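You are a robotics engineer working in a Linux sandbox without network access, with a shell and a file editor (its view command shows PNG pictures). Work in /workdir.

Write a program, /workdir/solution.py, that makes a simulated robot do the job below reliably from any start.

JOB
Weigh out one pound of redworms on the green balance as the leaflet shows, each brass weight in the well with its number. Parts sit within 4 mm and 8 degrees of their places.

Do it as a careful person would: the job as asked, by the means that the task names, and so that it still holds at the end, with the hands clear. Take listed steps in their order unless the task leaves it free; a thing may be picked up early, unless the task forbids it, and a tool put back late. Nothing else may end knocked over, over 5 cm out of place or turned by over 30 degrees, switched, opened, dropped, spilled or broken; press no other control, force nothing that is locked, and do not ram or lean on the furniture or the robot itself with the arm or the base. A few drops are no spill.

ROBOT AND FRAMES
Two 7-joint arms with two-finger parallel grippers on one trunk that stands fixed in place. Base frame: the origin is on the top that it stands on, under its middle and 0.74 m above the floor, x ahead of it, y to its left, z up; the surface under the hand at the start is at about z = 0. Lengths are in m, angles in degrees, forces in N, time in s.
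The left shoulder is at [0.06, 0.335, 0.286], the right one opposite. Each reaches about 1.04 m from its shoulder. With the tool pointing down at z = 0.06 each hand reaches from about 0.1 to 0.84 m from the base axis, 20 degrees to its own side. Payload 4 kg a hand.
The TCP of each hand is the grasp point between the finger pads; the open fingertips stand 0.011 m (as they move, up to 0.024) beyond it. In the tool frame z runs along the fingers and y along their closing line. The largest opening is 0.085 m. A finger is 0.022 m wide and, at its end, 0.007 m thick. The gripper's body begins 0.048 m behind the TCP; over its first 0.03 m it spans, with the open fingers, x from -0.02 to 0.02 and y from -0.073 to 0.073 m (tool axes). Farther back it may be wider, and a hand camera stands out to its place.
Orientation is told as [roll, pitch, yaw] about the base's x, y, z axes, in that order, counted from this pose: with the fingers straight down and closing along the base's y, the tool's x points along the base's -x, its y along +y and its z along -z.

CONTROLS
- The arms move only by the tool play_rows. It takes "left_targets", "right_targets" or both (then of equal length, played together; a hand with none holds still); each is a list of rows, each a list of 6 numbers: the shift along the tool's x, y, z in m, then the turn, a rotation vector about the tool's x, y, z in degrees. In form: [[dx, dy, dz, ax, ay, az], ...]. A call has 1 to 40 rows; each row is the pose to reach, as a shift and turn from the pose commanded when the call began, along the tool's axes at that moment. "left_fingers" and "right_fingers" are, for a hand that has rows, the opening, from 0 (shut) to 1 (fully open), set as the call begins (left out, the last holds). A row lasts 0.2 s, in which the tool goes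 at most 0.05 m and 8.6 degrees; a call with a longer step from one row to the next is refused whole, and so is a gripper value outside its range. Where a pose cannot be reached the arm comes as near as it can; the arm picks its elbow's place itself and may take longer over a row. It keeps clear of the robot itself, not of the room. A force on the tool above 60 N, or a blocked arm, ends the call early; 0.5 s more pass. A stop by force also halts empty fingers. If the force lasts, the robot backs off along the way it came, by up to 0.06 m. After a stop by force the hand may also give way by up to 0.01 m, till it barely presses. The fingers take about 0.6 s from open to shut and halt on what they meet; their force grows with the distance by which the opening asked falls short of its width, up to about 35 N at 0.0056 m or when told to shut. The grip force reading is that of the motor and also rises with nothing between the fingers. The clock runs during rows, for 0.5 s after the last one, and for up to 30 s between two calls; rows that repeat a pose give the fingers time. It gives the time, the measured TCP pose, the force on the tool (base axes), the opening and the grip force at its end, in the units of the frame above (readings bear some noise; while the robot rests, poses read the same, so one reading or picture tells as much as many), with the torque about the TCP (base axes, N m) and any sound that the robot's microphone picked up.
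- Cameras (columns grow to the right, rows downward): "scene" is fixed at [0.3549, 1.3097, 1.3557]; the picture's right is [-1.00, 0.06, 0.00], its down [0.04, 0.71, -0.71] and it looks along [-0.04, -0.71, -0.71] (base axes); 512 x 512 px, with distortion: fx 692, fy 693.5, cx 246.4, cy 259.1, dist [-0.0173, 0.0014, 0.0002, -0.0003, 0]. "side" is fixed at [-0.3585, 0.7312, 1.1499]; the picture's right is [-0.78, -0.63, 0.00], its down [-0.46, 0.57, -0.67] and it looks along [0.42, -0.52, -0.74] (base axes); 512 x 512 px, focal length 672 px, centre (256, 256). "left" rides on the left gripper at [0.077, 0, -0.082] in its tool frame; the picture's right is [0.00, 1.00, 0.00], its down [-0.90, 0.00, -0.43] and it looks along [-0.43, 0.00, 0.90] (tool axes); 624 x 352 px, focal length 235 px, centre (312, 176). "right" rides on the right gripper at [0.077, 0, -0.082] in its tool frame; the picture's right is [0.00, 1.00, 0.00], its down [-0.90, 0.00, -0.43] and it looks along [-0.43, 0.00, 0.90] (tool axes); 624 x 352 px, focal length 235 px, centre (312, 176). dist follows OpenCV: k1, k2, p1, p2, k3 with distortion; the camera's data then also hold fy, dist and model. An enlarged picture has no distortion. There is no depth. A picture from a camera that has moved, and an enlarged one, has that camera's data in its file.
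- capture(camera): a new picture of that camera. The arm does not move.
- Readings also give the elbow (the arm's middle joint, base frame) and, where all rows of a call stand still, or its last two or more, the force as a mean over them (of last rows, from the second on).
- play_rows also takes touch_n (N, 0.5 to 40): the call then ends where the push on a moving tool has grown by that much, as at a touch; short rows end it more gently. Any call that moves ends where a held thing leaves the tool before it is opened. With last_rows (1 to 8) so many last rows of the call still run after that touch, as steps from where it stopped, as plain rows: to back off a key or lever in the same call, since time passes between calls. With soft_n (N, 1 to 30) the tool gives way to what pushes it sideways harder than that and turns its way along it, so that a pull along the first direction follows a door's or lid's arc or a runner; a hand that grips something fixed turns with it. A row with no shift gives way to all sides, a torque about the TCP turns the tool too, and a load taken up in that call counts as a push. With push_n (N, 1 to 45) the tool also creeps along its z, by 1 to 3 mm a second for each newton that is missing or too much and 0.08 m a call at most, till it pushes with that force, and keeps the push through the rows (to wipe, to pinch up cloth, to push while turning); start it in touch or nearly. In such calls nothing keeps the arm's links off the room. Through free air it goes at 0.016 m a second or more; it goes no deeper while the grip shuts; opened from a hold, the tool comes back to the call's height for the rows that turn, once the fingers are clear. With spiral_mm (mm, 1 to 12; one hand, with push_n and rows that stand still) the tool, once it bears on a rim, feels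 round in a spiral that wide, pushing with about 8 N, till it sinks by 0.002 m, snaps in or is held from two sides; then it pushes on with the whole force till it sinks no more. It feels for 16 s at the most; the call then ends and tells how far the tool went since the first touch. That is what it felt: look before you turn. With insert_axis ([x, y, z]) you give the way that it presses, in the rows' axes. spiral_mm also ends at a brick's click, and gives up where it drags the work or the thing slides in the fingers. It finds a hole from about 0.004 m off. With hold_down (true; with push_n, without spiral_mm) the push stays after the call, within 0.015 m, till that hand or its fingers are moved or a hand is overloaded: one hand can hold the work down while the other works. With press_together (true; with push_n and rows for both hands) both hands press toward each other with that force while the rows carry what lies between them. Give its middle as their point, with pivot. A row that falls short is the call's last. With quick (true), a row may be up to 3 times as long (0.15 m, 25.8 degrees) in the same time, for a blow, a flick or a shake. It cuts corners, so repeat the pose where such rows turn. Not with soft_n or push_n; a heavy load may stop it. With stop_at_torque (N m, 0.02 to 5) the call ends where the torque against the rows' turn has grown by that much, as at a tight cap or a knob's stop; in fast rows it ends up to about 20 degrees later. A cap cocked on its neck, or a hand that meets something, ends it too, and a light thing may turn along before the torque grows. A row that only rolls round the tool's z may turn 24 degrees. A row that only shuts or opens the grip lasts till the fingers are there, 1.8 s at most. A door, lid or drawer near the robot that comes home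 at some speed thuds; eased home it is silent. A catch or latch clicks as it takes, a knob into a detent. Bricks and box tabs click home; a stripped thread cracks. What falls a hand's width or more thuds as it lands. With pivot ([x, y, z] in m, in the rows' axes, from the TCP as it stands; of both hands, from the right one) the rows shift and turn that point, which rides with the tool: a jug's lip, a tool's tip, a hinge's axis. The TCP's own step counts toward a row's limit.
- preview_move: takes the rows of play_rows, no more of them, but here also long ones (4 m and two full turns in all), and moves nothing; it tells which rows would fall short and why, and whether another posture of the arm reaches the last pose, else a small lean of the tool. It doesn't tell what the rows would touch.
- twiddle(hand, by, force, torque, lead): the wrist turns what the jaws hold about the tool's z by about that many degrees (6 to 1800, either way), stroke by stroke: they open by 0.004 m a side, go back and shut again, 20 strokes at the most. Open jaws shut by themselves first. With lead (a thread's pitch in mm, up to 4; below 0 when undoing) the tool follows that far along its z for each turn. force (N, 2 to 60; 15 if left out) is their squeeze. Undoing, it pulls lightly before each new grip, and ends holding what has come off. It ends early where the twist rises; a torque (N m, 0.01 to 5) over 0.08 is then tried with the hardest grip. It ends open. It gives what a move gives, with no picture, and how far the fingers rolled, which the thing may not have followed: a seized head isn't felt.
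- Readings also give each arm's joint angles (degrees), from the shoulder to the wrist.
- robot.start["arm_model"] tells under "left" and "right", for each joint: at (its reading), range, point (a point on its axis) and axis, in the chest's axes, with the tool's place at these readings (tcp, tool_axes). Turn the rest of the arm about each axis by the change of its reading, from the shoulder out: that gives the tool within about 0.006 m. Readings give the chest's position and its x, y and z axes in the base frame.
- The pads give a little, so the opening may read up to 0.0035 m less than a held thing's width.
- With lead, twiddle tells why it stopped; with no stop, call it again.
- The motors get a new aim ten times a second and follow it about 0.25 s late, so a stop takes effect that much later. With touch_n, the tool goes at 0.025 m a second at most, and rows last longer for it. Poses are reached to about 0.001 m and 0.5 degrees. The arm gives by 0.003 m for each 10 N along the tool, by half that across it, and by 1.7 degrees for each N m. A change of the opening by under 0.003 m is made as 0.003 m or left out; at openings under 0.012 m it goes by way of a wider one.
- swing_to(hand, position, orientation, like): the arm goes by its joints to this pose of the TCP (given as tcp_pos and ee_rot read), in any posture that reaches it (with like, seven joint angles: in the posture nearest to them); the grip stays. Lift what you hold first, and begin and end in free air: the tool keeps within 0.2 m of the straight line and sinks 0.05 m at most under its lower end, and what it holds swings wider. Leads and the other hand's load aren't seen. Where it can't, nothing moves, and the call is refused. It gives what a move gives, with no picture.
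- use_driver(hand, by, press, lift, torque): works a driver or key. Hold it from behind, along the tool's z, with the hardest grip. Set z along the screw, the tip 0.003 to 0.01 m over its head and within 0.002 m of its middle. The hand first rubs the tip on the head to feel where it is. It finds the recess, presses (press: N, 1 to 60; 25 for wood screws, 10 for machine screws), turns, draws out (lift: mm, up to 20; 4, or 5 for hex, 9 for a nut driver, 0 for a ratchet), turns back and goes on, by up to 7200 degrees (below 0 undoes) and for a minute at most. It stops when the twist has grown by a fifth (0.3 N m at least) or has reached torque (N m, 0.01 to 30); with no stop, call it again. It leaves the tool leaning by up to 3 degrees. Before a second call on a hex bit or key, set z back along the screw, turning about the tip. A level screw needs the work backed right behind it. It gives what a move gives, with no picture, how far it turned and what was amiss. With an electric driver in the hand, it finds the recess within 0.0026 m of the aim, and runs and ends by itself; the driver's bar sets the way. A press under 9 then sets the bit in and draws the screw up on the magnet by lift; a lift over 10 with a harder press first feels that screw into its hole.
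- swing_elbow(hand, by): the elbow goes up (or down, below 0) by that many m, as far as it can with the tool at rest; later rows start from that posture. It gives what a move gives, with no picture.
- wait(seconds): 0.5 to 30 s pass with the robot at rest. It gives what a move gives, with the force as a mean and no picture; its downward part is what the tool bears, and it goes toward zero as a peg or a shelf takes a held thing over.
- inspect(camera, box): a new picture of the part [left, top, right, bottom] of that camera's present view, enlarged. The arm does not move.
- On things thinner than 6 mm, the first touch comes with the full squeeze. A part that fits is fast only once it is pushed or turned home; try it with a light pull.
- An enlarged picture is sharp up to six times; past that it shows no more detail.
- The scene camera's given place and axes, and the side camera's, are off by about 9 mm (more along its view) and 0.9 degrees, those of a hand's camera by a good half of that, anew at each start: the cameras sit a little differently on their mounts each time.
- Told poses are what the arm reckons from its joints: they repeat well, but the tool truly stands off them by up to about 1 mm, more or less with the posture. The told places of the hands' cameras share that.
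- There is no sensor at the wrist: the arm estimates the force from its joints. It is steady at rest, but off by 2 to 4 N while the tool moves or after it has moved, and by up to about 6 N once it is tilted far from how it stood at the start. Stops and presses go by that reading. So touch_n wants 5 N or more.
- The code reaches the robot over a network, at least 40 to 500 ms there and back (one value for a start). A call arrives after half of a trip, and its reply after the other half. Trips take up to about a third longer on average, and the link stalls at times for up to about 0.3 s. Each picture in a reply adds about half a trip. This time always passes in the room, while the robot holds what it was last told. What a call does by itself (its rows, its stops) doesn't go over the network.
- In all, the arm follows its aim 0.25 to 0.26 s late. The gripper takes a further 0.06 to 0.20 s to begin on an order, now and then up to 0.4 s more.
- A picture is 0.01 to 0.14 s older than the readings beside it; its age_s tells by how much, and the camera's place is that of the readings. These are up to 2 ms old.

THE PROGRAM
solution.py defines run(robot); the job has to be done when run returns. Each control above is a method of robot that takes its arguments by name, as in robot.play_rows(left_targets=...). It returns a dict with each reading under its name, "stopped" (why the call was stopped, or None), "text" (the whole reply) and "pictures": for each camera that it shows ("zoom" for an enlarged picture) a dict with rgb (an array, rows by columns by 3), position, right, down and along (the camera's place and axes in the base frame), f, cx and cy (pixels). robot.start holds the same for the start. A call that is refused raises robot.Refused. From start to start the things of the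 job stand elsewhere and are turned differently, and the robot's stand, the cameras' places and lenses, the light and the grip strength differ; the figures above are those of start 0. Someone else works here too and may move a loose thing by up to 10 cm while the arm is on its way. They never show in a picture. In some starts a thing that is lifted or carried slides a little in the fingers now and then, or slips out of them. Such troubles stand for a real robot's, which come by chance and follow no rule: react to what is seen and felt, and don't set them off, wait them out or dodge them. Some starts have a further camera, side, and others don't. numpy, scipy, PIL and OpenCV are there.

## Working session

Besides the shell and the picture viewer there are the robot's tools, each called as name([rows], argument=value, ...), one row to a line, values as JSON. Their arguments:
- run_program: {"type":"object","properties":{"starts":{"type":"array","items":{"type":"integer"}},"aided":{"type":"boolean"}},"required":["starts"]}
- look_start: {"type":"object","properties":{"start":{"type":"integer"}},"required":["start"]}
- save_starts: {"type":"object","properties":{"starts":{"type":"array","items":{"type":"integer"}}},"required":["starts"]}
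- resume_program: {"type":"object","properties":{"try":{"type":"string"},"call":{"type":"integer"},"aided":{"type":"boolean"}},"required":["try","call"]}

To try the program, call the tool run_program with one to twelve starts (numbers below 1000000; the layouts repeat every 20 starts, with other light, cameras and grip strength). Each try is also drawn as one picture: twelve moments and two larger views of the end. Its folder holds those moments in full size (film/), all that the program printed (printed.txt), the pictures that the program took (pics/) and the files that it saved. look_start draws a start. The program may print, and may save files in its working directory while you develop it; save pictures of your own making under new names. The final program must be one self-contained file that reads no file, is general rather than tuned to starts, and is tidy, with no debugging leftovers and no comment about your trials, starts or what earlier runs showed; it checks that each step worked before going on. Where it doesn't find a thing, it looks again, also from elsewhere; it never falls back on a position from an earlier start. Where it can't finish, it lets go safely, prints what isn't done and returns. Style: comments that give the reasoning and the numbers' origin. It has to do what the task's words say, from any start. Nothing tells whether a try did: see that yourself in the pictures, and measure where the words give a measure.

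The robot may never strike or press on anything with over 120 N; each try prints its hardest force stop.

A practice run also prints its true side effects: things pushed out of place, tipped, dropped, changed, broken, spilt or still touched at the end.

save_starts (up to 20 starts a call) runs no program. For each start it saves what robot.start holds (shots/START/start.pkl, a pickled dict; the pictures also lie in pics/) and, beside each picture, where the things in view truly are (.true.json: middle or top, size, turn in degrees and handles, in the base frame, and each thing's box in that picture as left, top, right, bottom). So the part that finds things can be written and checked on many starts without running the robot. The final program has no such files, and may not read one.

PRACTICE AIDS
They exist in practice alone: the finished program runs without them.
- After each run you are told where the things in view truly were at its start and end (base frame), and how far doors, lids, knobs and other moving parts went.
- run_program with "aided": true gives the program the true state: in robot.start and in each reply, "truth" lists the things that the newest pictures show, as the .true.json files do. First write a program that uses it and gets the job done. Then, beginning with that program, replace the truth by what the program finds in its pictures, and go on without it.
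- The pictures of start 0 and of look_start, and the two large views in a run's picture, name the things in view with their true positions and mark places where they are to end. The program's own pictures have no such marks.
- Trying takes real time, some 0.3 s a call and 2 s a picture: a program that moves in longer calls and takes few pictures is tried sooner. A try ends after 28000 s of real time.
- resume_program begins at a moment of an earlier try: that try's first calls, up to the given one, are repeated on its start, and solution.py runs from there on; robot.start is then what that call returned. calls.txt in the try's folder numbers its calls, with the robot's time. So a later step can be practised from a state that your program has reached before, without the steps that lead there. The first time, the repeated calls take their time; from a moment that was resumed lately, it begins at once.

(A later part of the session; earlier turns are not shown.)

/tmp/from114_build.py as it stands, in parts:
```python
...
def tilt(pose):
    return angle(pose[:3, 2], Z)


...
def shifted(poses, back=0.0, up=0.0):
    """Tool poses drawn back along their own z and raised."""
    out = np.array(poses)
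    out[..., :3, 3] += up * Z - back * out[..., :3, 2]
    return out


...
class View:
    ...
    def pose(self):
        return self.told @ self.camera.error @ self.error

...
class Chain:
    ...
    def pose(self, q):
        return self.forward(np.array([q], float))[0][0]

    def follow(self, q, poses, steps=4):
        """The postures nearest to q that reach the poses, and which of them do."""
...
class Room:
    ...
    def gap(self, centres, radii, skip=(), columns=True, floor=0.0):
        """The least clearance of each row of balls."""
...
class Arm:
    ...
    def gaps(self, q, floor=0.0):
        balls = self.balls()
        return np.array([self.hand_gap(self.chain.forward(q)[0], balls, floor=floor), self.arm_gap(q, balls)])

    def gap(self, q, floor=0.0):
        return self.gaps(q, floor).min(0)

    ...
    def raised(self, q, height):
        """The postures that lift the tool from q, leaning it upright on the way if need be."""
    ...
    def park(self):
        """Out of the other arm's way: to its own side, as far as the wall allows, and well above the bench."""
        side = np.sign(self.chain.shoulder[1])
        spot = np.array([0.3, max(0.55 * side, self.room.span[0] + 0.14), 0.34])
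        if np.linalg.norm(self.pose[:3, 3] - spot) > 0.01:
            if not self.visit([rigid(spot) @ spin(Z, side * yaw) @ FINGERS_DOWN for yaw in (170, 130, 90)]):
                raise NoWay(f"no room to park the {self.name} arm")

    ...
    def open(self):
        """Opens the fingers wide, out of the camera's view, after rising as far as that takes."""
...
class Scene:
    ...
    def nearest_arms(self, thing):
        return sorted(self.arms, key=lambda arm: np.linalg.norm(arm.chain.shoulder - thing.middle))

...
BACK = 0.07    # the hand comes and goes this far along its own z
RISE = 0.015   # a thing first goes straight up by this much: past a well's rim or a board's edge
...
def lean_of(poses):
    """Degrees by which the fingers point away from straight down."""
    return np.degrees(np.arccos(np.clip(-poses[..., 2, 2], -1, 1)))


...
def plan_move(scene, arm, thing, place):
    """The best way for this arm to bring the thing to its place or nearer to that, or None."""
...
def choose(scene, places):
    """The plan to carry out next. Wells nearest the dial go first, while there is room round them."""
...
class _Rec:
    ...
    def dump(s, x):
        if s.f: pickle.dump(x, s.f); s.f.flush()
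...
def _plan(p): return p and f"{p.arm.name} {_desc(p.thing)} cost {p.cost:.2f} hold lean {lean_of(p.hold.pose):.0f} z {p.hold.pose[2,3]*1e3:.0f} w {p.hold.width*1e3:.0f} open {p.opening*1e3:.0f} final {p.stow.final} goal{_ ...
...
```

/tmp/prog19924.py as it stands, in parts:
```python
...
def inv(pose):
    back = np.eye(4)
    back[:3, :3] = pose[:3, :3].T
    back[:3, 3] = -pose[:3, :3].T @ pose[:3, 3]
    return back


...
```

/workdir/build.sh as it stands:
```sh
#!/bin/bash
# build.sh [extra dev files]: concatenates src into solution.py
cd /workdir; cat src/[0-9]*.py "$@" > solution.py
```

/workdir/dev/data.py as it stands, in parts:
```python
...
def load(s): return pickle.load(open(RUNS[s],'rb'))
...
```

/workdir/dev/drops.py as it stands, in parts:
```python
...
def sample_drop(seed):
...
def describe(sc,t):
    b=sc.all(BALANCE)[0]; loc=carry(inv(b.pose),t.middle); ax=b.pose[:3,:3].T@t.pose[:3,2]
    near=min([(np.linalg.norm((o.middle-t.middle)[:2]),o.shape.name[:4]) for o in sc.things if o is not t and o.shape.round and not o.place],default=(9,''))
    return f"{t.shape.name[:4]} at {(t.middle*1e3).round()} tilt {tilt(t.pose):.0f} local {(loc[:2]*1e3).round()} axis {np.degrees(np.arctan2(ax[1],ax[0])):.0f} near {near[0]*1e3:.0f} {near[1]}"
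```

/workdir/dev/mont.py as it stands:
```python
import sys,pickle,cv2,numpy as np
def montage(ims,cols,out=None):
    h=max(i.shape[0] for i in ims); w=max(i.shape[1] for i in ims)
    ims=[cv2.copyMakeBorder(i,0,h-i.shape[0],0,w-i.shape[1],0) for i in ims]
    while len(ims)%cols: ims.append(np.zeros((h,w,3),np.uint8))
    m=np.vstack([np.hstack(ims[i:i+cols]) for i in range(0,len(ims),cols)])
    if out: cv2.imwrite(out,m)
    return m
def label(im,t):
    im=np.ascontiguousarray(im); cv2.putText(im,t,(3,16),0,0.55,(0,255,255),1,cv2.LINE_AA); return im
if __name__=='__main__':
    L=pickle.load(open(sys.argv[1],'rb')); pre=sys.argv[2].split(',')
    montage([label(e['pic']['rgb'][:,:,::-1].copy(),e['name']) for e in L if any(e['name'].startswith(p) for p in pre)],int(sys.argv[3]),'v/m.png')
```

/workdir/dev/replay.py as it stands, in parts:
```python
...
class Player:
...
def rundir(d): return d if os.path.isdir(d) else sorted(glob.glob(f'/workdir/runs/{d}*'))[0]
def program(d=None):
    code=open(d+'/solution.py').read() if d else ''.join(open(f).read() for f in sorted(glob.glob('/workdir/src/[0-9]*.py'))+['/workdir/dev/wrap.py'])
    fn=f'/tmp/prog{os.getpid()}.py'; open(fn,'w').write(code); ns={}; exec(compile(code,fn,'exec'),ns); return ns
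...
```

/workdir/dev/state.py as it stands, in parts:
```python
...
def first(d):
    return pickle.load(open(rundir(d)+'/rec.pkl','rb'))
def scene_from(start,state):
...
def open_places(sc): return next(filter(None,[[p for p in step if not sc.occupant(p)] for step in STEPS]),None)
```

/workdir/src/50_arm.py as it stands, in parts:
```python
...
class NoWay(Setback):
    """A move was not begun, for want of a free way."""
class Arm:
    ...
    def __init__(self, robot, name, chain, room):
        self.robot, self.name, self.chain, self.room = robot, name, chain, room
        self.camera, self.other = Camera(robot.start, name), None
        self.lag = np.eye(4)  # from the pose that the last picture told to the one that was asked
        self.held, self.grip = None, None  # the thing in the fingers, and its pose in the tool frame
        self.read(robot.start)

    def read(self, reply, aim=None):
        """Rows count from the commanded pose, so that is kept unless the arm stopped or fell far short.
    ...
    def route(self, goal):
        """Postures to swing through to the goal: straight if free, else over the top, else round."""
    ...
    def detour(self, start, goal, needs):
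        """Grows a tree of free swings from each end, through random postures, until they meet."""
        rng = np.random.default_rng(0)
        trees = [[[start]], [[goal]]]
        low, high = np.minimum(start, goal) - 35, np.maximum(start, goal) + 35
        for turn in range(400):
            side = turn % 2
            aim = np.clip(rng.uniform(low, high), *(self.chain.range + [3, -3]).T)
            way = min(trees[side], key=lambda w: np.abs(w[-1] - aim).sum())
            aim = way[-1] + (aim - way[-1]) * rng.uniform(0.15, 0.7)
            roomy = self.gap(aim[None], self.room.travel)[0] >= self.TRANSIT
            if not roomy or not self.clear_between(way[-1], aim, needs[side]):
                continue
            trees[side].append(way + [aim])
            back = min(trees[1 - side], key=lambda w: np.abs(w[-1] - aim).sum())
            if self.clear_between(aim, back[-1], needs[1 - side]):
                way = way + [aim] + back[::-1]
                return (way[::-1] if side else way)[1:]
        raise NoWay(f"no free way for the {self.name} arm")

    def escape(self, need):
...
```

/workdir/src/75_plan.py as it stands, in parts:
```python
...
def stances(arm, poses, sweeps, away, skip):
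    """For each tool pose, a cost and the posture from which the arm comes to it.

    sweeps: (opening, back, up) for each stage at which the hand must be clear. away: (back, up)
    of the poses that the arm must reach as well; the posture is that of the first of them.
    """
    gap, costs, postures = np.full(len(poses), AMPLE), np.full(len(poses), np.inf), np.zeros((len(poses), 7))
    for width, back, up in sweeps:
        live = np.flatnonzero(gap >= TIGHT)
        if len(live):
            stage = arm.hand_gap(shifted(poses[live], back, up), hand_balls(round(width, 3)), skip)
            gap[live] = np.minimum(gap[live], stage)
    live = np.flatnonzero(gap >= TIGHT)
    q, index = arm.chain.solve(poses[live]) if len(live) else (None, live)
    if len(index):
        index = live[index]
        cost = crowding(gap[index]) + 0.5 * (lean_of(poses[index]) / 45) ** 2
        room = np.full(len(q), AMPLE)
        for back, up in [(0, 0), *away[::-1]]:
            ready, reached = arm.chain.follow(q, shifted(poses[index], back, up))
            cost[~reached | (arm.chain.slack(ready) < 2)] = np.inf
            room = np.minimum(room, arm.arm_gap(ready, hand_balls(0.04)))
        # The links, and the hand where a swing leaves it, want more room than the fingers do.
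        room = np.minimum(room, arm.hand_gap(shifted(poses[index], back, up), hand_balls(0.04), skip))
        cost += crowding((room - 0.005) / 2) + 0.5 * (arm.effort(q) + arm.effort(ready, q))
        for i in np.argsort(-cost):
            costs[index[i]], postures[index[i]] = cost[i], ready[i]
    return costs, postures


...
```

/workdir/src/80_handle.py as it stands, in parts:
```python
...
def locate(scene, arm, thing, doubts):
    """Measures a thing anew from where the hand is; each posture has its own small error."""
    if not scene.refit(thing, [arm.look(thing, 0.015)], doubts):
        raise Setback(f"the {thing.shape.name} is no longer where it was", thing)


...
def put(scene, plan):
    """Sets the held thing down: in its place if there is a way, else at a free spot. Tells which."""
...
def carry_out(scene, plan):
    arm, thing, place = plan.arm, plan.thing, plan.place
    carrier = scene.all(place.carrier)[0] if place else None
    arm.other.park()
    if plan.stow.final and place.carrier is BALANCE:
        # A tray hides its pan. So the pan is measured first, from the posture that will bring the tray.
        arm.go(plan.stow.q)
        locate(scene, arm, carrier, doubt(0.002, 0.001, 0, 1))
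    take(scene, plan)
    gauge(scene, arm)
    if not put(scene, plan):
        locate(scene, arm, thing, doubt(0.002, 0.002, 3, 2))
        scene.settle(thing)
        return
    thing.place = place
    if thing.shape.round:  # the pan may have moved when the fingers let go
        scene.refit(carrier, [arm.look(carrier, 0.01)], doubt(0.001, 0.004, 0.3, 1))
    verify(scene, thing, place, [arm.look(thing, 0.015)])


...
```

```bash
cd /workdir; cut -c1-200 dev/wrap.py; echo ----; cat dev/drops.py | cut -c1-200; nproc; free -g
```

```text
# ---- dev wrapper (not part of the final program) ----
import pickle, time, traceback
_S = dict(n=0, t=0.0, truth=[], out=None, views=[])
def _say(*a):
    if _S['out'] is None: return
    print(f"[{_S['n']:3d} {_S['t']:6.1f}s]", *a, file=_S['out'], flush=True)
def _vs(views): return [dict(n=getattr(v, 'n', 0), pose=v.pose, width=getattr(v, 'width', 0), hand=getattr(v, 'hand', '')) for v in views]
def _mm(v): return '(' + ','.join(f'{1e3*x:.1f}' for x in v) + ')'
_KEY = {'8 oz ': 'eight', '4 oz ': 'four ', '2 oz ': 'two o', 'cup o': 'redwo', 'black': 'black', 'white': 'white', 'green': 'green'}
def _true(thing):
    k = _KEY.get(thing.shape.name[:5])
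    c = [t for t in _S['truth'] if k and t['name'].startswith(k)]
    if not c: return ''
    t = min(c, key=lambda t: np.linalg.norm(np.array(t['centre']) - thing.middle))
    return f" | err{_mm(thing.middle - t['centre'])} true tilt {t.get('tilt')} yaw {t.get('yaw')}"
def _desc(t): return f"{t.shape.name[:9]} at{_mm(t.middle)} tilt {tilt(t.pose):.1f} yaw {heading(t.pose):.1f}"
class _Rec:
    def __init__(s, robot, save=True):
        s._r, s.start, s.Refused = robot, robot.start, robot.Refused
        s.f = open('rec.pkl', 'wb') if save else None
        s.dump(dict(robot.start))
    def dump(s, x):
        if s.f: pickle.dump(x, s.f); s.f.flush()
    def __getattr__(s, name):
        def call(**kw):
            _S['n'] += 1
            try: r = getattr(s._r, name)(**kw)
            except s._r.Refused as e:
                s.dump((name, kw, str(e))); _say('REFUSED', name, str(e)[:200]); raise
            s.dump((name, kw, dict(r)))
            _S['t'] = r.get('time', _S['t'])
            if r.get('truth') and r.get('pictures'): _S['truth'] = r['truth']
            if r.get('stopped'): _say('STOPPED', name, r['stopped'])
            if name == 'play_rows':
                h = 'left' if 'left_targets' in kw else 'right'
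                _say('   rows', h, len(kw[h + '_targets']), {k: (round(v, 3) if isinstance(v, float) else v) for k, v in kw.items() if 'targets' not in k}, 'tcp', _mm(r[h + '_tcp_pos']), 'F', r[h + '_
            return r
        return call
def _wrap(owner, name, after=None, before=None):
    g = globals(); f = g[name] if owner is None else getattr(owner, name)
    def w(*a, **k):
        pre = before(*a, **k) if before else None
        t0 = time.process_time(); r = f(*a, **k); _S['cpu'] = time.process_time() - t0
        if after: after(r, pre, *a, **k)
        return r
    if owner is None: g[name] = w
    else: setattr(owner, name, w)
def _a(r, pre, *a, **k):
    if _S.get('fresh', True) or r[0] > _S['share']: _S['share'] = r[0]; _S['best'] = r[1]
    _S['fresh'] = False
_wrap(None, 'refined', _a)
def _a(r, pre, scene, thing, views, doubts):
    d = twist(inv(pre) @ _S['best'].pose)
    _say(f"refit {'ok ' if r else 'BAD'} {_S['share']:.2f} {_desc(thing)} moved{_mm(_S['best'].middle - carry(pre, thing.shape.middle))} {np.degrees(np.linalg.norm(d[3:])):.1f}deg views {[v['n'] for v
    _S['views'].append((_S['n'], _vs(views), Thing(_S['best'].shape, _S['best'].pose), Thing(thing.shape, pre)))
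_wrap(Scene, 'refit', _a, lambda scene, thing, *a: (_S.update(fresh=True), thing.pose)[1])
def _a(r, pre, arm, *a, **k):
    if _S['n'] // 100 > _S.get('saved', 0) and _S.get('save') and 'states' in _S:
    r.n, r.width, r.hand, _S['look'] = _S['n'], arm.width, arm.name, r
_wrap(Arm, 'look', _a)
def _a(r, pre, shapes, views, *a, **k):
    _say(f"identify {r[0]:.2f} {_desc(r[1])} views {[v['n'] for v in _vs(views)]}" + _true(r[1])); _S['views'].append((_S['n'], _vs(views), Thing(r[1].shape, r[1].pose), None))
_wrap(None, 'identify_round', _a); _wrap(None, 'identify_flat', _a)
def _plan(p): return p and f"{p.arm.name} {_desc(p.thing)} cost {p.cost:.2f} hold lean {lean_of(p.hold.pose):.0f} z {p.hold.pose[2,3]*1e3:.0f} w {p.hold.width*1e3:.0f} open {p.opening*1e3:.0f} final {
def _state(sc): return dict(n=_S['n'], things=[(t.shape.name, getattr(t.shape, 'lean', 0), t.pose) for t in sc.things], arms=[(a.q, a.pose, a.width, a.camera.error, a.camera.cast) for a in sc.arms])
_wrap(None, 'choose', lambda r, pre, *a: _say(f"PLAN ({_S['cpu']:.0f}s)", _plan(r)), lambda sc, *a: _S.setdefault('states', []).append(_state(sc)))
_wrap(None, 'recover', None, lambda scene, s: _say('SETBACK', s, [t.shape.name for t in s.doubted], '@', [f.name for f in traceback.extract_tb(s.__traceback__) if f.name != 'w'][1:]))
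_wrap(Scene, 'first_look', lambda r, pre, s: _say('FIRST LOOK missing', [m.name for m in s.missing()], 'cal', [_mm(a.camera.error[:3, 3]) for a in s.arms]), lambda s: _S.update(scene=s))
def _a(r, pre, scene, arm):
    t = arm.held; v = _S['look']; _S['views'].append((_S['n'], _vs([v]), Thing(t.shape, t.pose), Thing(t.shape, v.tool @ pre)))
    _say(f"gauge {_S['share']:.2f} {_desc(t)} slid", _mm(carry(arm.grip, t.shape.middle) - carry(pre, t.shape.middle)), np.degrees(twist(arm.grip @ inv(pre))[3:]).round(1), 'lag', _mm(arm.lag[:3, 3]),
_wrap(None, 'gauge', _a, lambda scene, arm: (_S.update(fresh=True), arm.grip)[1])
def _dump(path):
    fits = [(n, views, best.shape.name, best.pose, pre and pre.pose) for n, views, best, pre in _S['views']]
    pickle.dump(dict(fits=fits, states=_S.get('states'), cams={a.name: (a.camera.error, a.camera.cast) for a in _S['scene'].arms}), open(path, 'wb'))
_run = run
def run(robot, save=True, out='diag.txt'):
    _S['save'] = save; _S['out'] = open(out, 'w'); t0 = time.process_time()
    try: _run(_Rec(robot, save))
    except Exception:
        _say(traceback.format_exc()); print(traceback.format_exc()[-400:])
        if not save: raise
    if save: _dump('fits.pkl')
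    print(f"calls {_S['n']} time {_S['t']:.0f} cpu {time.process_time()-t0:.0f}")
----
# drops.py: random resting poses of a dropped thing in recorded scenes
import sys; sys.path.insert(0,'/workdir/dev')
from state import *
import time
RUNS=sorted(glob.glob('/workdir/runs/009_start*')+glob.glob('/workdir/runs/010_start*'))
RUNS=[r for r in RUNS if os.path.exists(r+'/fits.pkl') and '10_start18' not in r and states(r)]
def clearance(sc,t,skip=()):
    sh=t.shell
    g=min([distance(s,sh).min() for o in sc.things if o is not t and o not in skip for s in o.solids]+[distance(s,sh).min() for s in sc.room.columns+sc.room.mast+sc.room.walls])
    for o in sc.things:
        if o is not t and o not in skip and np.linalg.norm(o.middle-t.middle)<o.shape.radius+t.shape.radius: g=min(g,min(distance(s,o.shell).min() for s in t.solids))
    return g
TILT={EIGHT.name:90,FOUR.name:90.5,TWO.name:100,CUP.name:86.5}
def sample_drop(seed):
    rng=np.random.default_rng(seed)
    while True:
        d=RUNS[rng.integers(len(RUNS))]; S=states(d); st=S[rng.integers(len(S))]
        sc=scene_from(first(d),st); places=open_places(sc)
        if not places or not places[0].shape.round or sc.missing(): continue
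        place=places[rng.integers(len(places))]; L=sc.loose(place.shape)
        if not L: continue
        t=L[rng.integers(len(L))]; a,b=t.middle,sc.seat(place)[:3,3]
        p=a+(b-a)*rng.uniform(0.3,1.1)+rng.normal(0,.05,3)
        if not 0.05<p[0]<0.6: continue
        up=rng.random()<.2; yaw=rng.uniform(0,360)
        pose=spin(Z,yaw)@spin(Y,0 if up else TILT[t.shape.name]); pose=pose@rigid(-t.shape.middle); pose=rigid(-carry(pose,t.shape.shell)[:,2].min()*Z)@pose
        z=0
        for bd in sc.all(BOARD):
            if (np.abs(carry(inv(bd.pose),p)[:2])<Board.HALF).all(): z=Board.THICK
        t.pose=rigid((p[0],p[1],z+.0003))@pose
        if clearance(sc,t)<0: continue
        if not up:
            way=carry(spin(Z,yaw+90+rng.normal(0,35)),X)
            for _ in range(int(rng.exponential(.05)/.002)):
                old=t.pose; t.pose=rigid(.002*way)@old
                inb=[(np.abs(carry(inv(bd.pose),t.middle)[:2])<np.array(Board.HALF)-.01).all() for bd in sc.all(BOARD)]
                if clearance(sc,t)<0 or (z and not any(inb)) or t.middle[0]<.03: t.pose=old; break
        return d,sc,t,place
def describe(sc,t):
    b=sc.all(BALANCE)[0]; loc=carry(inv(b.pose),t.middle); ax=b.pose[:3,:3].T@t.pose[:3,2]
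    near=min([(np.linalg.norm((o.middle-t.middle)[:2]),o.shape.name[:4]) for o in sc.things if o is not t and o.shape.round and not o.place],default=(9,''))
    return f"{t.shape.name[:4]} at {(t.middle*1e3).round()} tilt {tilt(t.pose):.0f} local {(loc[:2]*1e3).round()} axis {np.degrees(np.arctan2(ax[1],ax[0])):.0f} near {near[0]*1e3:.0f} {near[1]}"
2
               total        used        free      shared  buff/cache   available
Mem:               3           0           3           0           0           3
Swap:              0           0           0
```

```bash
cd /workdir; cat dev/state.py | cut -c1-220; cat dev/fake.py | cut -c1-220; cat src/40_kinematics.py; cat src/45_room.py
```

```text
# state.py: builds a Scene (current src) from a state saved by the wrapper, with a robot that just goes where told
import sys; sys.path.insert(0,'/workdir/dev')
from replay import *
globals().update(program()); import os
class Fake:
    class Refused(Exception): pass
    def __init__(s,st): s.start=st; s.r=dict(st)
    def swing_to(s,hand,position,orientation,like):
        s.r=dict(s.r); s.r[hand+'_tcp_pos']=position; s.r[hand+'_ee_rot']=orientation; s.r[hand+'_joint angles']=like; return s.r
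def first(d):
    return pickle.load(open(rundir(d)+'/rec.pkl','rb'))
def scene_from(start,state):
    sc=Scene(Fake(start)); shapes={s.name:s for s in (*WANTED,BOARD,LEAFLET)}
    for name,lean,pose in state['things']:
        sh=shapes[name]
        if lean: sh=TIPPED[lean>0]
        sc.things.append(Thing(sh,pose))
    sc.note_places(); sc.room.learn_bounds(sc.all(LEAFLET)[0]); sc.room.travel=.078; sc.floor=[Thing(FLOOR,sc.all(LEAFLET)[0].pose)]
    for a,(q,pose,w,e,c) in zip(sc.arms,state['arms']): a.q,a.pose,a.width,a.camera.error,a.camera.cast=q,pose,w,e,c
    return sc
def states(d):
    d=rundir(d)
    if os.path.exists(d+'/states.pkl'): return pickle.load(open(d+'/states.pkl','rb'))
    return pickle.load(open(d+'/fits.pkl','rb'))['states']
def open_places(sc): return next(filter(None,[[p for p in step if not sc.occupant(p)] for step in STEPS]),None)
# offline stand-in for the robot (kinematics only), to time the planners
import sys,pickle,json,glob,time,numpy as np
ns={}; exec(open('solution.py').read(),ns); globals().update(ns)
def truth(s):
    seen={}
    for f in glob.glob(f'shots/{s}/pics/*.true.json'):
        for t in json.load(open(f))['things']: seen[(t['name'],tuple(t['centre']))]=t
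    T=list(seen.values())
    if not any(t['name']=='leaflet' for t in T):
        T.append(dict(name='leaflet',centre=[{4:.63,5:.68,6:.68}[s],{4:.17,5:.22,6:.02}[s],.133],size=[.42,.193,.265],yaw=-90,tilt=0))
    return T
class Fake:
    class Refused(Exception): pass
    def __init__(s,n):
        s.start=pickle.load(open(f'shots/{n}/start.pkl','rb')); s.start['truth']=truth(n); s.r=dict(s.start); s.n=0
    def swing_to(s,hand,position,orientation,like):
        s.n+=1; s.r=dict(s.r); s.r[hand+'_tcp_pos']=position; s.r[hand+'_ee_rot']=orientation; s.r[hand+'_joint angles']=like; return s.r
    def capture(s,camera): return dict(pictures={camera:None})
    def inspect(s,camera,box): return dict(pictures={'zoom':None})
if __name__=='__main__':
    import os
    for n in map(int,sys.argv[1:]):
        f=Fake(n); t=time.time(); os.chdir('/tmp')
        try: run(f)
        except Setback as e: print('SETBACK',e)
        os.chdir('/workdir'); print('start',n,'swings',f.n,'time',round(time.time()-t,1))
# ----------------------------------------------------------------------------
# Kinematics, from robot.start["arm_model"]
# ----------------------------------------------------------------------------
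HANDS = ("left", "right")
# The tool's axes at orientation [0, 0, 0]: fingers down, closing along y.
FINGERS_DOWN = np.diag([-1.0, 1.0, -1.0, 1.0])


def tool_pose(reply, hand):
    pose = np.eye(4)
    pose[:3, :3] = Rotation.from_euler("xyz", reply[hand + "_ee_rot"], degrees=True).as_matrix()
    pose[:3, 3] = reply[hand + "_tcp_pos"]
    return pose @ FINGERS_DOWN


def rotations(axis, radians):
    """Rotation matrices about one axis for an array of angles."""
    k = np.cross(np.eye(3), axis)
    radians = radians[:, None, None]
    return np.eye(3) + np.sin(radians) * k + (1 - np.cos(radians)) * (k @ k)


class Chain:
    """One arm. Postures are rows of seven angles in degrees."""

    def __init__(self, start, hand):
        model = start["arm_model"][hand]
        chest = rigid(start["chest position"])
        chest[:3, :3] = np.array(start["chest axes"]).T
        self.at = np.array(model["at"])
        self.range = np.array(model["range"])
        self.points = carry(chest, model["point"])
        self.axes = unit(np.array(model["axis"]) @ chest[:3, :3].T)
        self.tool = rigid(carry(chest, model["tcp"]))
        self.tool[:3, :3] = Rotation.from_matrix(
            chest[:3, :3] @ np.array(model["tool_axes"]).T).as_matrix()
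        # With all joints at zero the arm stands straight up, its axes along
        # z, y, z, y, z, y, z: that gives the lengths and signs for solve().
        tool, points, axes = (a[0] for a in self.forward(np.zeros((1, 7))))
        self.signs = np.sign(axes.sum(1))
        self.straight = tool[:3, :3]
        self.shoulder = np.r_[points[0, :2], points[1, 2]]
        self.upper, self.fore = points[3, 2] - points[1, 2], points[5, 2] - points[3, 2]
        self.hand = tool[2, 3] - points[5, 2]

    def forward(self, q):
        """For each posture: the tool's pose, and each joint's point and axis."""
        n = len(q)
        r, p = np.tile(np.eye(3), (n, 1, 1)), np.zeros((n, 3))
        points, axes = np.empty((n, 7, 3)), np.empty((n, 7, 3))
        for j in range(7):
            points[:, j], axes[:, j] = r @ self.points[j] + p, r @ self.axes[j]
            r = r @ rotations(self.axes[j], np.radians(q[:, j] - self.at[j]))
            p = points[:, j] - r @ self.points[j]
        tool = np.tile(np.eye(4), (n, 1, 1))
        tool[:, :3, :3], tool[:, :3, 3] = r @ self.tool[:3, :3], r @ self.tool[:3, 3] + p
        return tool, points, axes

    def pose(self, q):
        return self.forward(np.array([q], float))[0][0]

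    def follow(self, q, poses, steps=4):
        """The postures nearest to q that reach the poses, and which of them do."""
        q = np.array(q, float)
        for step in range(steps + 1):
            tool, points, axes = self.forward(q)
            off = poses[:, :3, :3] @ tool[:, :3, :3].transpose(0, 2, 1)
            miss = np.c_[poses[:, :3, 3] - tool[:, :3, 3],
                         0.3 * Rotation.from_matrix(off).as_rotvec()]
            if step == steps:
                return q, np.linalg.norm(miss, axis=1) < 0.001
            jac = np.concatenate([np.cross(axes, tool[:, None, :3, 3] - points), 0.3 * axes], 2)
            gram = jac.transpose(0, 2, 1) @ jac + 1e-5 * np.eye(6)
            q += np.degrees(np.clip(jac @ np.linalg.solve(gram, miss[..., None]), -0.3, 0.3)[..., 0])

    def slack(self, q):
        """Degrees left to the nearest joint limit."""
        return np.minimum(q - self.range[:, 0], self.range[:, 1] - q).min(-1)

    def solve(self, poses, swivels=(0, -25, 25, -50, 50)):
        """Postures for the poses, and the index of the pose that each one reaches.

        The third joint is set to each swivel (0 keeps the elbow up); shoulder,
        elbow and wrist then follow as for ball joints, and follow() takes up
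        the centimetre by which the real links are set off sideways.
        """
        index = np.repeat(np.arange(len(poses)), len(swivels))
        poses = poses[index]
        t3 = np.radians(np.tile(swivels, len(poses) // len(swivels)))
        w = poses[:, :3, 3] - self.hand * poses[:, :3, 2] - self.shoulder
        cos4 = ((w ** 2).sum(1) - self.upper ** 2 - self.fore ** 2) / (2 * self.upper * self.fore)
        t4 = np.arccos(np.clip(cos4, -1, 1))
        bent = self.fore * np.sin(t4)
        out = np.sqrt(np.maximum((w[:, :2] ** 2).sum(1) - (bent * np.sin(t3)) ** 2, 0))
        t1 = np.arctan2(w[:, 1], w[:, 0]) - np.arctan2(bent * np.sin(t3), out)
        t2 = np.arctan2(out, w[:, 2]) - np.arctan2(bent * np.cos(t3), self.upper + self.fore * np.cos(t4))
        arm = rotations(Z, t1) @ rotations(Y, t2) @ rotations(Z, t3) @ rotations(Y, t4)
        m = arm.transpose(0, 2, 1) @ poses[:, :3, :3] @ self.straight.T
        # Of the wrist's two solutions, the one that stays clear of the fifth joint's limits.
        side = np.where(m[:, 0, 2] > -0.7 * np.hypot(m[:, 0, 2], m[:, 1, 2]), 1, -1)
        t5 = np.arctan2(side * m[:, 1, 2], side * m[:, 0, 2])
        t6 = side * np.arccos(np.clip(m[:, 2, 2], -1, 1))
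        t7 = np.arctan2(side * m[:, 2, 1], -side * m[:, 2, 0])
        q = (np.degrees(np.c_[t1, t2, t3, t4, t5, t6, t7]) * self.signs + 180) % 360 - 180
        near = (np.abs(cos4) < 1) & (self.slack(q) > -5)
        if not near.any():
            return np.zeros((0, 7)), np.zeros(0, int)
        q, reached = self.follow(q[near], poses[near], 3)
        good = reached & (self.slack(q) > 0)
        return q[good], index[near][good]


# ----------------------------------------------------------------------------
# Clearance: the arm and hand as balls, everything else as convex solids
# ----------------------------------------------------------------------------
FULL_OPENING = 0.085
PAD_HALF, PAD_LENGTH, PAD_THICK = 0.011, 0.0375, 0.0075
AMPLE = 0.03  # more clearance than this counts for no more


def fingertip(width):
    """How far the tips stand beyond the TCP: they ride on links 57.5 mm long."""
    return np.sqrt(0.0575 ** 2 - (width / 2 - 0.0057) ** 2) - 0.033


def knuckles(width):
    """(y, z) of a finger's inner and outer pin, and of the pins that their links hang from."""
    a, tip = width / 2, fingertip(width)
    return np.array([[a + 0.008, tip - 0.0445], [a + 0.026, tip - 0.051],
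                     [0.013, -0.0775], [0.062, -0.062 - 0.3 * width]])


@lru_cache(maxsize=None)
def hand_balls(width):
    """Rows of (x, y, z, radius) in the tool frame that cover the hand at this opening."""
    a, tip = width / 2, fingertip(width)
    inner, outer, inner_top, outer_top = knuckles(width)
    r = PAD_THICK / 2
    finger = [(x, a + 0.0105, tip - 0.011 - 0.006 * k, 0.0035) for x in (-0.004, 0.004) for k in range(6)]
    finger += [(x, a + r, tip - r - 0.005 * k, r)
               for x in np.linspace(r - PAD_HALF, PAD_HALF - r, 4) for k in range(7)]
    finger += [(x, y, tip, 0) for x in (-PAD_HALF, 0, PAD_HALF) for y in (a, a + PAD_THICK)]
    finger += [(x, *p, 0.007) for x in (-0.008, 0.008) for p in np.linspace(inner, outer, 3)]
    finger += [(x, *p, 0.007) for x in (-0.013, 0.013) for p in np.linspace(inner, inner_top, 6)[1:]]
    finger += [(x, *p, 0.009) for x in (-0.011, 0.011) for p in np.linspace(outer, outer_top, 4)[1:]]
    finger += [(0, 0.01, -0.063, 0.016), (0, 0.028, -0.085, 0.018), (0.052, 0.03, -0.15, 0.028)]
    # The body, the camera with its bracket, and the small box opposite.
    body = [(0, 0, z, 0.048) for z in (-0.138, -0.175, -0.215, -0.255)]
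    body += [(0.082, 0, -0.099, 0.026), (0.05, 0, -0.115, 0.018), (0.052, 0, -0.15, 0.028),
             (-0.04, 0, -0.094, 0.023)]
    finger = np.array(finger)
    return np.r_[finger, finger * [1, -1, 1, 1], body]


def finger_solids(width):
    """What of the fingers stands in their own camera's view, in the tool frame."""
    a, tip = width / 2, fingertip(width)
    spans = [(PAD_HALF, a, a + PAD_THICK, tip - PAD_LENGTH, tip),
             (0.008, a + PAD_THICK, a + 0.014, tip - 0.04, tip - 0.006),
             (0.016, a + 0.001, a + 0.034, -0.06, tip - 0.037), (0.02, 0, 0.073, -0.09, -0.046)]
    return [box((-hx, hx), sorted((s * y0, s * y1)), (z0, z1))
            for hx, y0, y1, z0, z1 in spans for s in (-1, 1)]


def link_balls(points):
    """Balls along the upper arm and forearm, for each posture's joint points."""
    shoulder, elbow, wrist = points[:, 1, None], points[:, 3, None], points[:, 5, None]
    t = np.linspace(0.2, 1, 5)[None, :, None]
    centres = np.concatenate([shoulder + t * (elbow - shoulder), elbow + t * (wrist - elbow)], 1)
    return centres, np.array([0.06, 0.055, 0.055, 0.06, 0.075, 0.06, 0.05, 0.05, 0.055, 0.065])


def spread(poses, balls):
    """The balls' centres at each of the poses."""
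    return balls[:, :3] @ poses[:, :3, :3].transpose(0, 2, 1) + poses[:, None, :3, 3]


class Room:
    """All that the arms must not run into."""
    # The bench is 1.4 m wide and stands in a corner, under a shelf, with the leaflet at its
    # back, in the middle. These bounds are counted from the leaflet, with 2 cm to spare.
    RIGHT_WALL, LEFT_END, BACK_WALL, SHELF_FRONT, SHELF_UNDER = -0.68, 0.68, 0.09, -0.16, 0.68
    COLUMN, SELF_MARGIN = 0.046, 0.010  # an arm's foot, and how far the robot keeps off itself

    def __init__(self, shoulders):
        self.things = []
        # Hands travel above this height, so that a thing that is not where it is believed to be
        # comes to no harm: first above the balance's dial, once that is found above the cups.
        self.travel = 0.14
        self.columns = [cone(0, self.COLUMN, s[2], self.COLUMN, s[0], s[1]) for s in shoulders]
        self.column_margin = self.SELF_MARGIN
        self.shoulders = np.array(shoulders)
        # The camera mast between the arms: foot, clamp, and a pole that leans back.
        pole = placed(cone(0, 0.025, 0.9, 0.025, sides=8), rigid(0.1 * Z) @ spin(Y, -14))
        self.mast = [cone(0, 0.048, 0.08, 0.048), box((-0.12, 0.078), (-0.032, 0.032), (0.06, 0.115)), pole]

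    def set_bounds(self, x, y_min, y_max):
        """x: that of the leaflet."""
        self.x_max, self.span, far = x + self.BACK_WALL, (y_min, y_max), (-2, 2)
        self.walls = [box((self.x_max, 2), far, far), box(far, (-2, y_min), far), box(far, (y_max, 2), (-2, 0.3)),
                      box((x + self.SHELF_FRONT, 2), far, (self.SHELF_UNDER, 2))]

    def assume_bounds(self, rightmost):
        """Until the leaflet is seen, only the space close round the arms counts as free."""
        self.set_bounds(0.62, min(-0.46, rightmost), 0.75)
        self.walls += [placed(LEAFLET.solids[0], rigid((0.61, y, 0))) for y in (-0.2, 0.1, 0.4)]

    def learn_bounds(self, leaflet):
        x, y = leaflet.pose[:2, 3]
        self.set_bounds(x, y + self.RIGHT_WALL, y + self.LEFT_END)

    def gap(self, centres, radii, skip=(), columns=True, floor=0.0):
        """The least clearance of each row of balls."""
        gaps = np.minimum(centres[..., 2] - radii - floor, AMPLE)
        # Each row's bounding ball spares the test against what is far off.
        middles = centres.mean(1)
        reach = (np.linalg.norm(centres - middles[:, None], axis=2) + radii).max(1) + AMPLE
        solids = [(solid, 0) for solid in self.walls + self.mast]
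        solids += [(solid, self.column_margin) for solid in self.columns if columns]
        for solid, margin in solids:
            rows = np.flatnonzero(distance(solid, middles) < reach + margin)
            gaps[rows] = np.minimum(gaps[rows], distance(solid, centres[rows]) - radii - margin)
        for thing in self.things:
            if thing in skip:
                continue
            rows = np.flatnonzero(np.linalg.norm(middles - thing.middle, axis=1) < reach + thing.shape.radius)
            i, j = np.nonzero(np.linalg.norm(centres[rows] - thing.middle, axis=2)
                              < thing.shape.radius + radii + AMPLE)
            i = rows[i]
            for solid in thing.solids if len(i) else ():
                gaps[i, j] = np.minimum(gaps[i, j], distance(solid, centres[i, j]) - radii[j])
        return gaps.min(1)

    def blockers(self, skip=()):
        """The solids that can hide a thing from a camera."""
        return self.columns + self.mast + [s for t in self.things if t not in skip for s in t.solids]
```

```bash
cd /workdir; cat > /tmp/r114.py <<'E'
import sys; sys.path.insert(0,'/workdir/dev')
from replay import *
d=rundir('019'); ns=program(d)
class Stop(BaseException): pass
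old=ns['recover']
def rec(scene,s):
    if 'no free way' in str(s):
        pickle.dump(ns['_state'](scene),open('/tmp/st114.pkl','wb')); raise Stop
    return old(scene,s)
ns['recover']=rec
try: ns['run'](Player(d),False,'/tmp/diag114.txt')
except (End,Stop) as e: print(type(e))
E
timeout 570 python3 /tmp/r114.py; tail -3 /tmp/diag114.txt | cut -c1-200
```

```text
Setback: nothing that is due can be found and taken.
Setback: the 2 oz weight could not be lifted.
Setback: the 2 oz weight slipped out of the fingers.
Setback: the cup of redworms slipped out of the fingers.
<class '__main__.Stop'>
[189 1294.3s] refit ok  0.93 white cup at(262.2,-9.7,110.8) tilt 0.2 yaw 103.5 moved(0.1,0.1,-0.0) 0.1deg views [189]
[190 1294.3s] refit ok  0.84 cup of re at(239.2,-47.7,128.5) tilt 0.6 yaw -31.3 moved(0.4,0.7,-1.0) 0.6deg views [190]
[190 1294.3s] PLAN (25s) right cup of re at(258.4,-209.9,35.1) tilt 86.7 yaw -17.8 cost 4.58 hold lean 15 z 65 w 55 open 69 final True goal(223.6,14.0,96.0)
```

```bash
cd /workdir; cat > /tmp/a114.py <<'E'
import sys; sys.path.insert(0,'/workdir/dev')
from state import *
import time
st=pickle.load(open('/tmp/st114.pkl','rb'))
sc=scene_from(first('016_start114'),st)
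sc.room.column_margin=.007
for t in sc.things: print(t.shape.name, (t.middle*1e3).round(), round(tilt(t.pose)), t.place and 'placed')
t0=time.time(); plan=choose(sc,open_places(sc)); print(time.time()-t0)
a=plan.arm
print(a.q, plan.q, a.chain.range.T)
print('gaps', a.gaps(np.array([a.q,plan.q])))
print(a.chain.pose(plan.q), lean_of(a.chain.pose(plan.q)))
for h in (.02,.04,.05,.06,.1,.12,.2):
    b=a.raised(plan.q,h); q=np.linspace(plan.q,b,12); print(h,b.round(), a.gaps(q).min(1), a.gap(b[None],sc.room.travel))
    q=np.linspace(a.q,b,60); print('   ',a.gaps(q).min(1), a.gap(q,sc.room.travel).min())
pickle.dump(plan.q,open('/tmp/q114.pkl','wb'))
E
python3 /tmp/a114.py
```

```text
Traceback (most recent call last):
  File "/tmp/a114.py", line 5, in <module>
    sc=scene_from(first('016_start114'),st)
                  ~~~~~^^^^^^^^^^^^^^^^
  File "/workdir/dev/state.py", line 11, in first
    return pickle.load(open(rundir(d)+'/rec.pkl','rb'))
                       ~~~~^^^^^^^^^^^^^^^^^^^^^^^^^^^
FileNotFoundError: [Errno 2] No such file or directory: '/workdir/runs/016_start114/rec.pkl'
```

```bash
cd /workdir; sed -i "s/first('016_start114')/program(rundir('019'))['_START']/" /tmp/a114.py; python3 /tmp/a114.py
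```

```text
leaflet [636.  74. 132.] 0 None
board [340. 385.   9.] 0 None
board [ 340. -245.    9.] 0 None
green balance [347.  12.  69.] 0 None
white cup holder [262. -10. 111.] 0 placed
black weight plate [427.  30. 104.] 0 placed
cup of redworms [288.  30. 129.] 0 placed
cup of redworms [301. -33. 129.] 0 placed
cup of redworms [239. -48. 129.] 0 placed
8 oz weight [466.   6. 111.] 0 placed
4 oz weight [404.  -9. 108.] 0 placed
2 oz weight [388.  54. 104.] 0 placed
2 oz weight [450.  69. 104.] 0 placed
cup of redworms [ 258. -210.   35.] 87 None
33.3830885887146
[ 48.1  21.2  -2.1  98.9  -6.4  74.3 -18.5] [144.474  68.529  17.666 133.015  28.766  46.513 169.389] [[-175. -126. -175.    2. -175. -117. -175.]
 [ 175.  126.  175.  145.  175.  117.  175.]]
gaps [[0.03  0.024]
 [0.03  0.018]]
[[ 0.221 -0.309  0.925  0.164]
 [-0.333 -0.915 -0.226 -0.185]
 [ 0.917 -0.258 -0.305  0.059]
 [ 0.     0.     0.     1.   ]] 72.23842414263186
0.02 [145.  65.  18. 134.  29.  48. 170.] [0.024 0.017] [-0.03]
    [-0.049 -0.075] -0.07508054061992149
0.04 [145.  61.  19. 136.  30.  50. 171.] [0.024 0.017] [-0.01]
    [-0.044 -0.08 ] -0.07950372836039112
0.05 [145.  59.  19. 136.  30.  52. 172.] [0.024 0.017] [0.]
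    [-0.042 -0.082] -0.08221970588950883
0.06 [145.  58.  20. 137.  30.  53. 173.] [0.024 0.017] [0.01]
    [-0.039 -0.085] -0.08489682936134528
0.1 [144.  69.  18. 133.  29.  47. 169.] [0.024 0.018] [-0.05]
    [-0.055 -0.079] -0.08505809085594901
0.12 [144.  69.  18. 133.  29.  47. 169.] [0.024 0.018] [-0.05]
    [-0.055 -0.079] -0.08505809085594901
0.2 [144.  69.  18. 133.  29.  47. 169.] [0.024 0.018] [-0.05]
    [-0.055 -0.079] -0.08505809085594901
```

```bash
cd /workdir; cp -r src /tmp/src_v16; python3 - <<'E'
import re
def sub(f,a,b):
    s=open(f).read(); assert s.count(a)==1,(f,a,s.count(a)); open(f,'w').write(s.replace(a,b))
sub('src/50_arm.py','''        self.held, self.grip = None, None  # the thing in the fingers, and its pose in the tool frame
''','''        self.held, self.grip = None, None  # the thing in the fingers, and its pose in the tool frame
        self.dead_ends = []  # postures to which no way was found since a thing was last moved
''')
sub('src/50_arm.py','''        raise NoWay(f"no free way for the {self.name} arm")
''','''        self.dead_ends.append(goal)
        raise NoWay(f"no free way for the {self.name} arm")
''')
sub('src/75_plan.py','''        # The links, and the hand where a swing leaves it, want more room than the fingers do.
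''','''        for dead_end in arm.dead_ends:  # what is this near to it at shoulder and elbow lies in the same pocket
            cost[np.abs(ready - dead_end)[:, :4].max(1) < 20] = np.inf
        # The links, and the hand where a swing leaves it, want more room than the fingers do.
''')
E
cat > /tmp/b114.py <<'E'
import sys; sys.path.insert(0,'/workdir/dev')
from state import *
import time
st=pickle.load(open('/tmp/st114.pkl','rb'))
sc=scene_from(program(rundir('019'))['_START'],st)
for i in range(8):
    t0=time.time(); plan=choose(sc,open_places(sc)); print(round(time.time()-t0),_plan(plan),plan and plan.q.round(),flush=True)
    if not plan: break
    t0=time.time()
    try: w=plan.arm.route(plan.q); print('route',len(w),time.time()-t0); break
    except NoWay as e: print(e,time.time()-t0)
E
sed -i 's/^from state import \*/from state import *\nimport state; _plan=state._plan/' /tmp/b114.py; python3 /tmp/b114.py
```

```text
20 right cup of re at(258.4,-209.9,35.1) tilt 86.7 yaw -17.8 cost 4.58 hold lean 15 z 65 w 55 open 69 final True goal(223.6,14.0,96.0) [144.  69.  18. 133.  29.  47. 169.]
no free way for the right arm 5.602256536483765
18 right cup of re at(258.4,-209.9,35.1) tilt 86.7 yaw -17.8 cost 5.38 hold lean 60 z 66 w 55 open 69 final False goal(440.0,-326.0,9.0) [ 42.  37. -57. 137.  53.  67.  24.]
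route 3 0.2287130355834961
```

```bash
cd /workdir; python3 - <<'E'
def sub(f,a,b):
    s=open(f).read(); assert s.count(a)==1,(f,a,s.count(a)); open(f,'w').write(s.replace(a,b))
sub('src/80_handle.py','''    if not put(scene, plan):
        locate(''','''    final = put(scene, plan)
    arm.dead_ends, arm.other.dead_ends = [], []  # with the thing moved, other ways may be free
    if not final:
        locate(''')
E
cat > /tmp/routes.py <<'E'
import sys; sys.path.insert(0,'/workdir/dev')
from drops import *
import state; _plan=state._plan
T0=time.time()
for seed in range(int(sys.argv[1]),10000,2):
    if time.time()-T0>480: break
    d,sc,t,place=sample_drop(seed); log=[]
    for i in range(6):
        t0=time.time(); plan=None
        try:
            for arm in sc.nearest_arms(t):
                arm.other.park(); plan=plan_move(sc,arm,t,place)
                if plan: break
            if not plan: log.append('noplan'); break
            a=plan.arm; a.route(plan.q)
            keep=a.q,a.pose,a.width,t.pose
            try:
                g=shifted(t.pose@plan.hold.pose,BACK,RISE); a.q=a.chain.follow([plan.q],g[None])[0][0]; a.pose=g; a.width=plan.hold.width; a.held=t; a.grip=inv(plan.hold.pose)
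                try: a.route(plan.stow.q)
                except NoWay: log.append('PUT'); raise
            finally: a.q,a.pose,a.width,t.pose=keep; a.held=None
            log.append(f'ok {plan.cost:.1f} final {plan.stow.final} {time.time()-t0:.0f}s'); break
        except NoWay as e: log.append('NOWAY '+str(plan and plan.q.round()))
        except Exception as e: log.append('EXC '+repr(e)); break
    print(seed,d[-11:],describe(sc,t),log,flush=True)
E
(OMP_NUM_THREADS=1 timeout 560 python3 /tmp/routes.py 5000 > /tmp/ro0.txt 2>&1 &) ; OMP_NUM_THREADS=1 timeout 560 python3 /tmp/routes.py 5001 > /tmp/ro1.txt 2>&1; sleep 5; cat /tmp/ro0.txt /tmp/ro1.txt | wc -l; cat /tmp/ro0.txt /tmp/ro1.txt | grep -E "NOWAY|noplan|EXC|Error" | cut -c1-260
```

```text
42
5034 010_start36 2 oz at [157.  81.  10.] tilt 100 local [-153.   30.] axis -137 near 139 cup  ['noplan']
5023 010_start32 2 oz at [319. 175.  10.] tilt 100 local [ -49. -119.] axis 167 near 234 4 oz ['noplan']
```

```bash
cd /workdir; ./build.sh; cp solution.py /tmp/solution_v17.py; diff /tmp/solution_v15.py solution.py; python3 -m py_compile solution.py && echo compiled; python3 /tmp/unused.py; awk 'length>120' solution.py | wc -l; grep -nEi "trial|earlier run|start [0-9]|debug|TODO|open\(.*['\"]|pickle|truth" solution.py; sed -n 1,45p solution.py
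```

```text
713a714
>         self.column_margin = self.SELF_MARGIN
741c742
<         solids += [(solid, self.SELF_MARGIN) for solid in self.columns if columns]
---
>         solids += [(solid, self.column_margin) for solid in self.columns if columns]
783a785
>         self.dead_ends = []  # postures to which no way was found since a thing was last moved
910a913
>         self.dead_ends.append(goal)
1733a1737,1738
>         for dead_end in arm.dead_ends:  # what is this near to it at shoulder and elbow lies in the same pocket
>             cost[np.abs(ready - dead_end)[:, :4].max(1) < 20] = np.inf
2076c2081,2083
<     if not put(scene, plan):
---
>     final = put(scene, plan)
>     arm.dead_ends, arm.other.dead_ends = [], []  # with the thing moved, other ways may be free
>     if not final:
2165a2173,2175
>     # It may lie against an arm's foot. The robot stops a hand short of that by itself, so it is safe to aim
>     # 3 mm nearer from now on; a pinch that ends that much short still has half of a knob.
>     scene.room.column_margin = Room.SELF_MARGIN - 0.003
compiled
unused ['_', 'run']
edges {'eye'}
0
"""Weighs out one pound of redworms on the green balance, in the leaflet's order.

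The black plate goes on the left pan and the white holder on the right one; then the
8, 4, 2 and 2 oz weights go into their wells, and the four cups of worms into the holder.

Only the two hand cameras are used. Every part has a model of its edges, which is fitted
to enlarged pictures; fitting the flat parts from many sides also tells how the cameras
sit on their mounts. Each part is measured just before it is taken, again in the fingers
and just above its place, and once more after it is let go. A part that lies on its side
is first stood up at a free spot; one that slips or is moved is searched for and taken anew.

Lengths are in metres and angles in degrees. A pose is a 4 x 4 matrix in the base frame.
"""
from collections import namedtuple
from contextlib import suppress
from functools import lru_cache
from itertools import product
from operator import itemgetter

import cv2
import numpy as np
from numpy.linalg import inv
from scipy.linalg import block_diag
from scipy.spatial.transform import Rotation

# ----------------------------------------------------------------------------
# Rigid motions and convex solids
# ----------------------------------------------------------------------------
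X, Y, Z = np.eye(3)


def rigid(shift=(0, 0, 0), turn=(0, 0, 0)):
    """Pose from a shift and a rotation vector in radians."""
    pose = np.eye(4)
    pose[:3, :3] = cv2.Rodrigues(np.asarray(turn, float))[0]
    pose[:3, 3] = shift
    return pose


def spin(axis, degrees):
    return rigid(turn=np.asarray(axis) * np.radians(degrees))


def carry(pose, points):
    """Points given in a pose's frame, told in the frame that holds the pose."""
```

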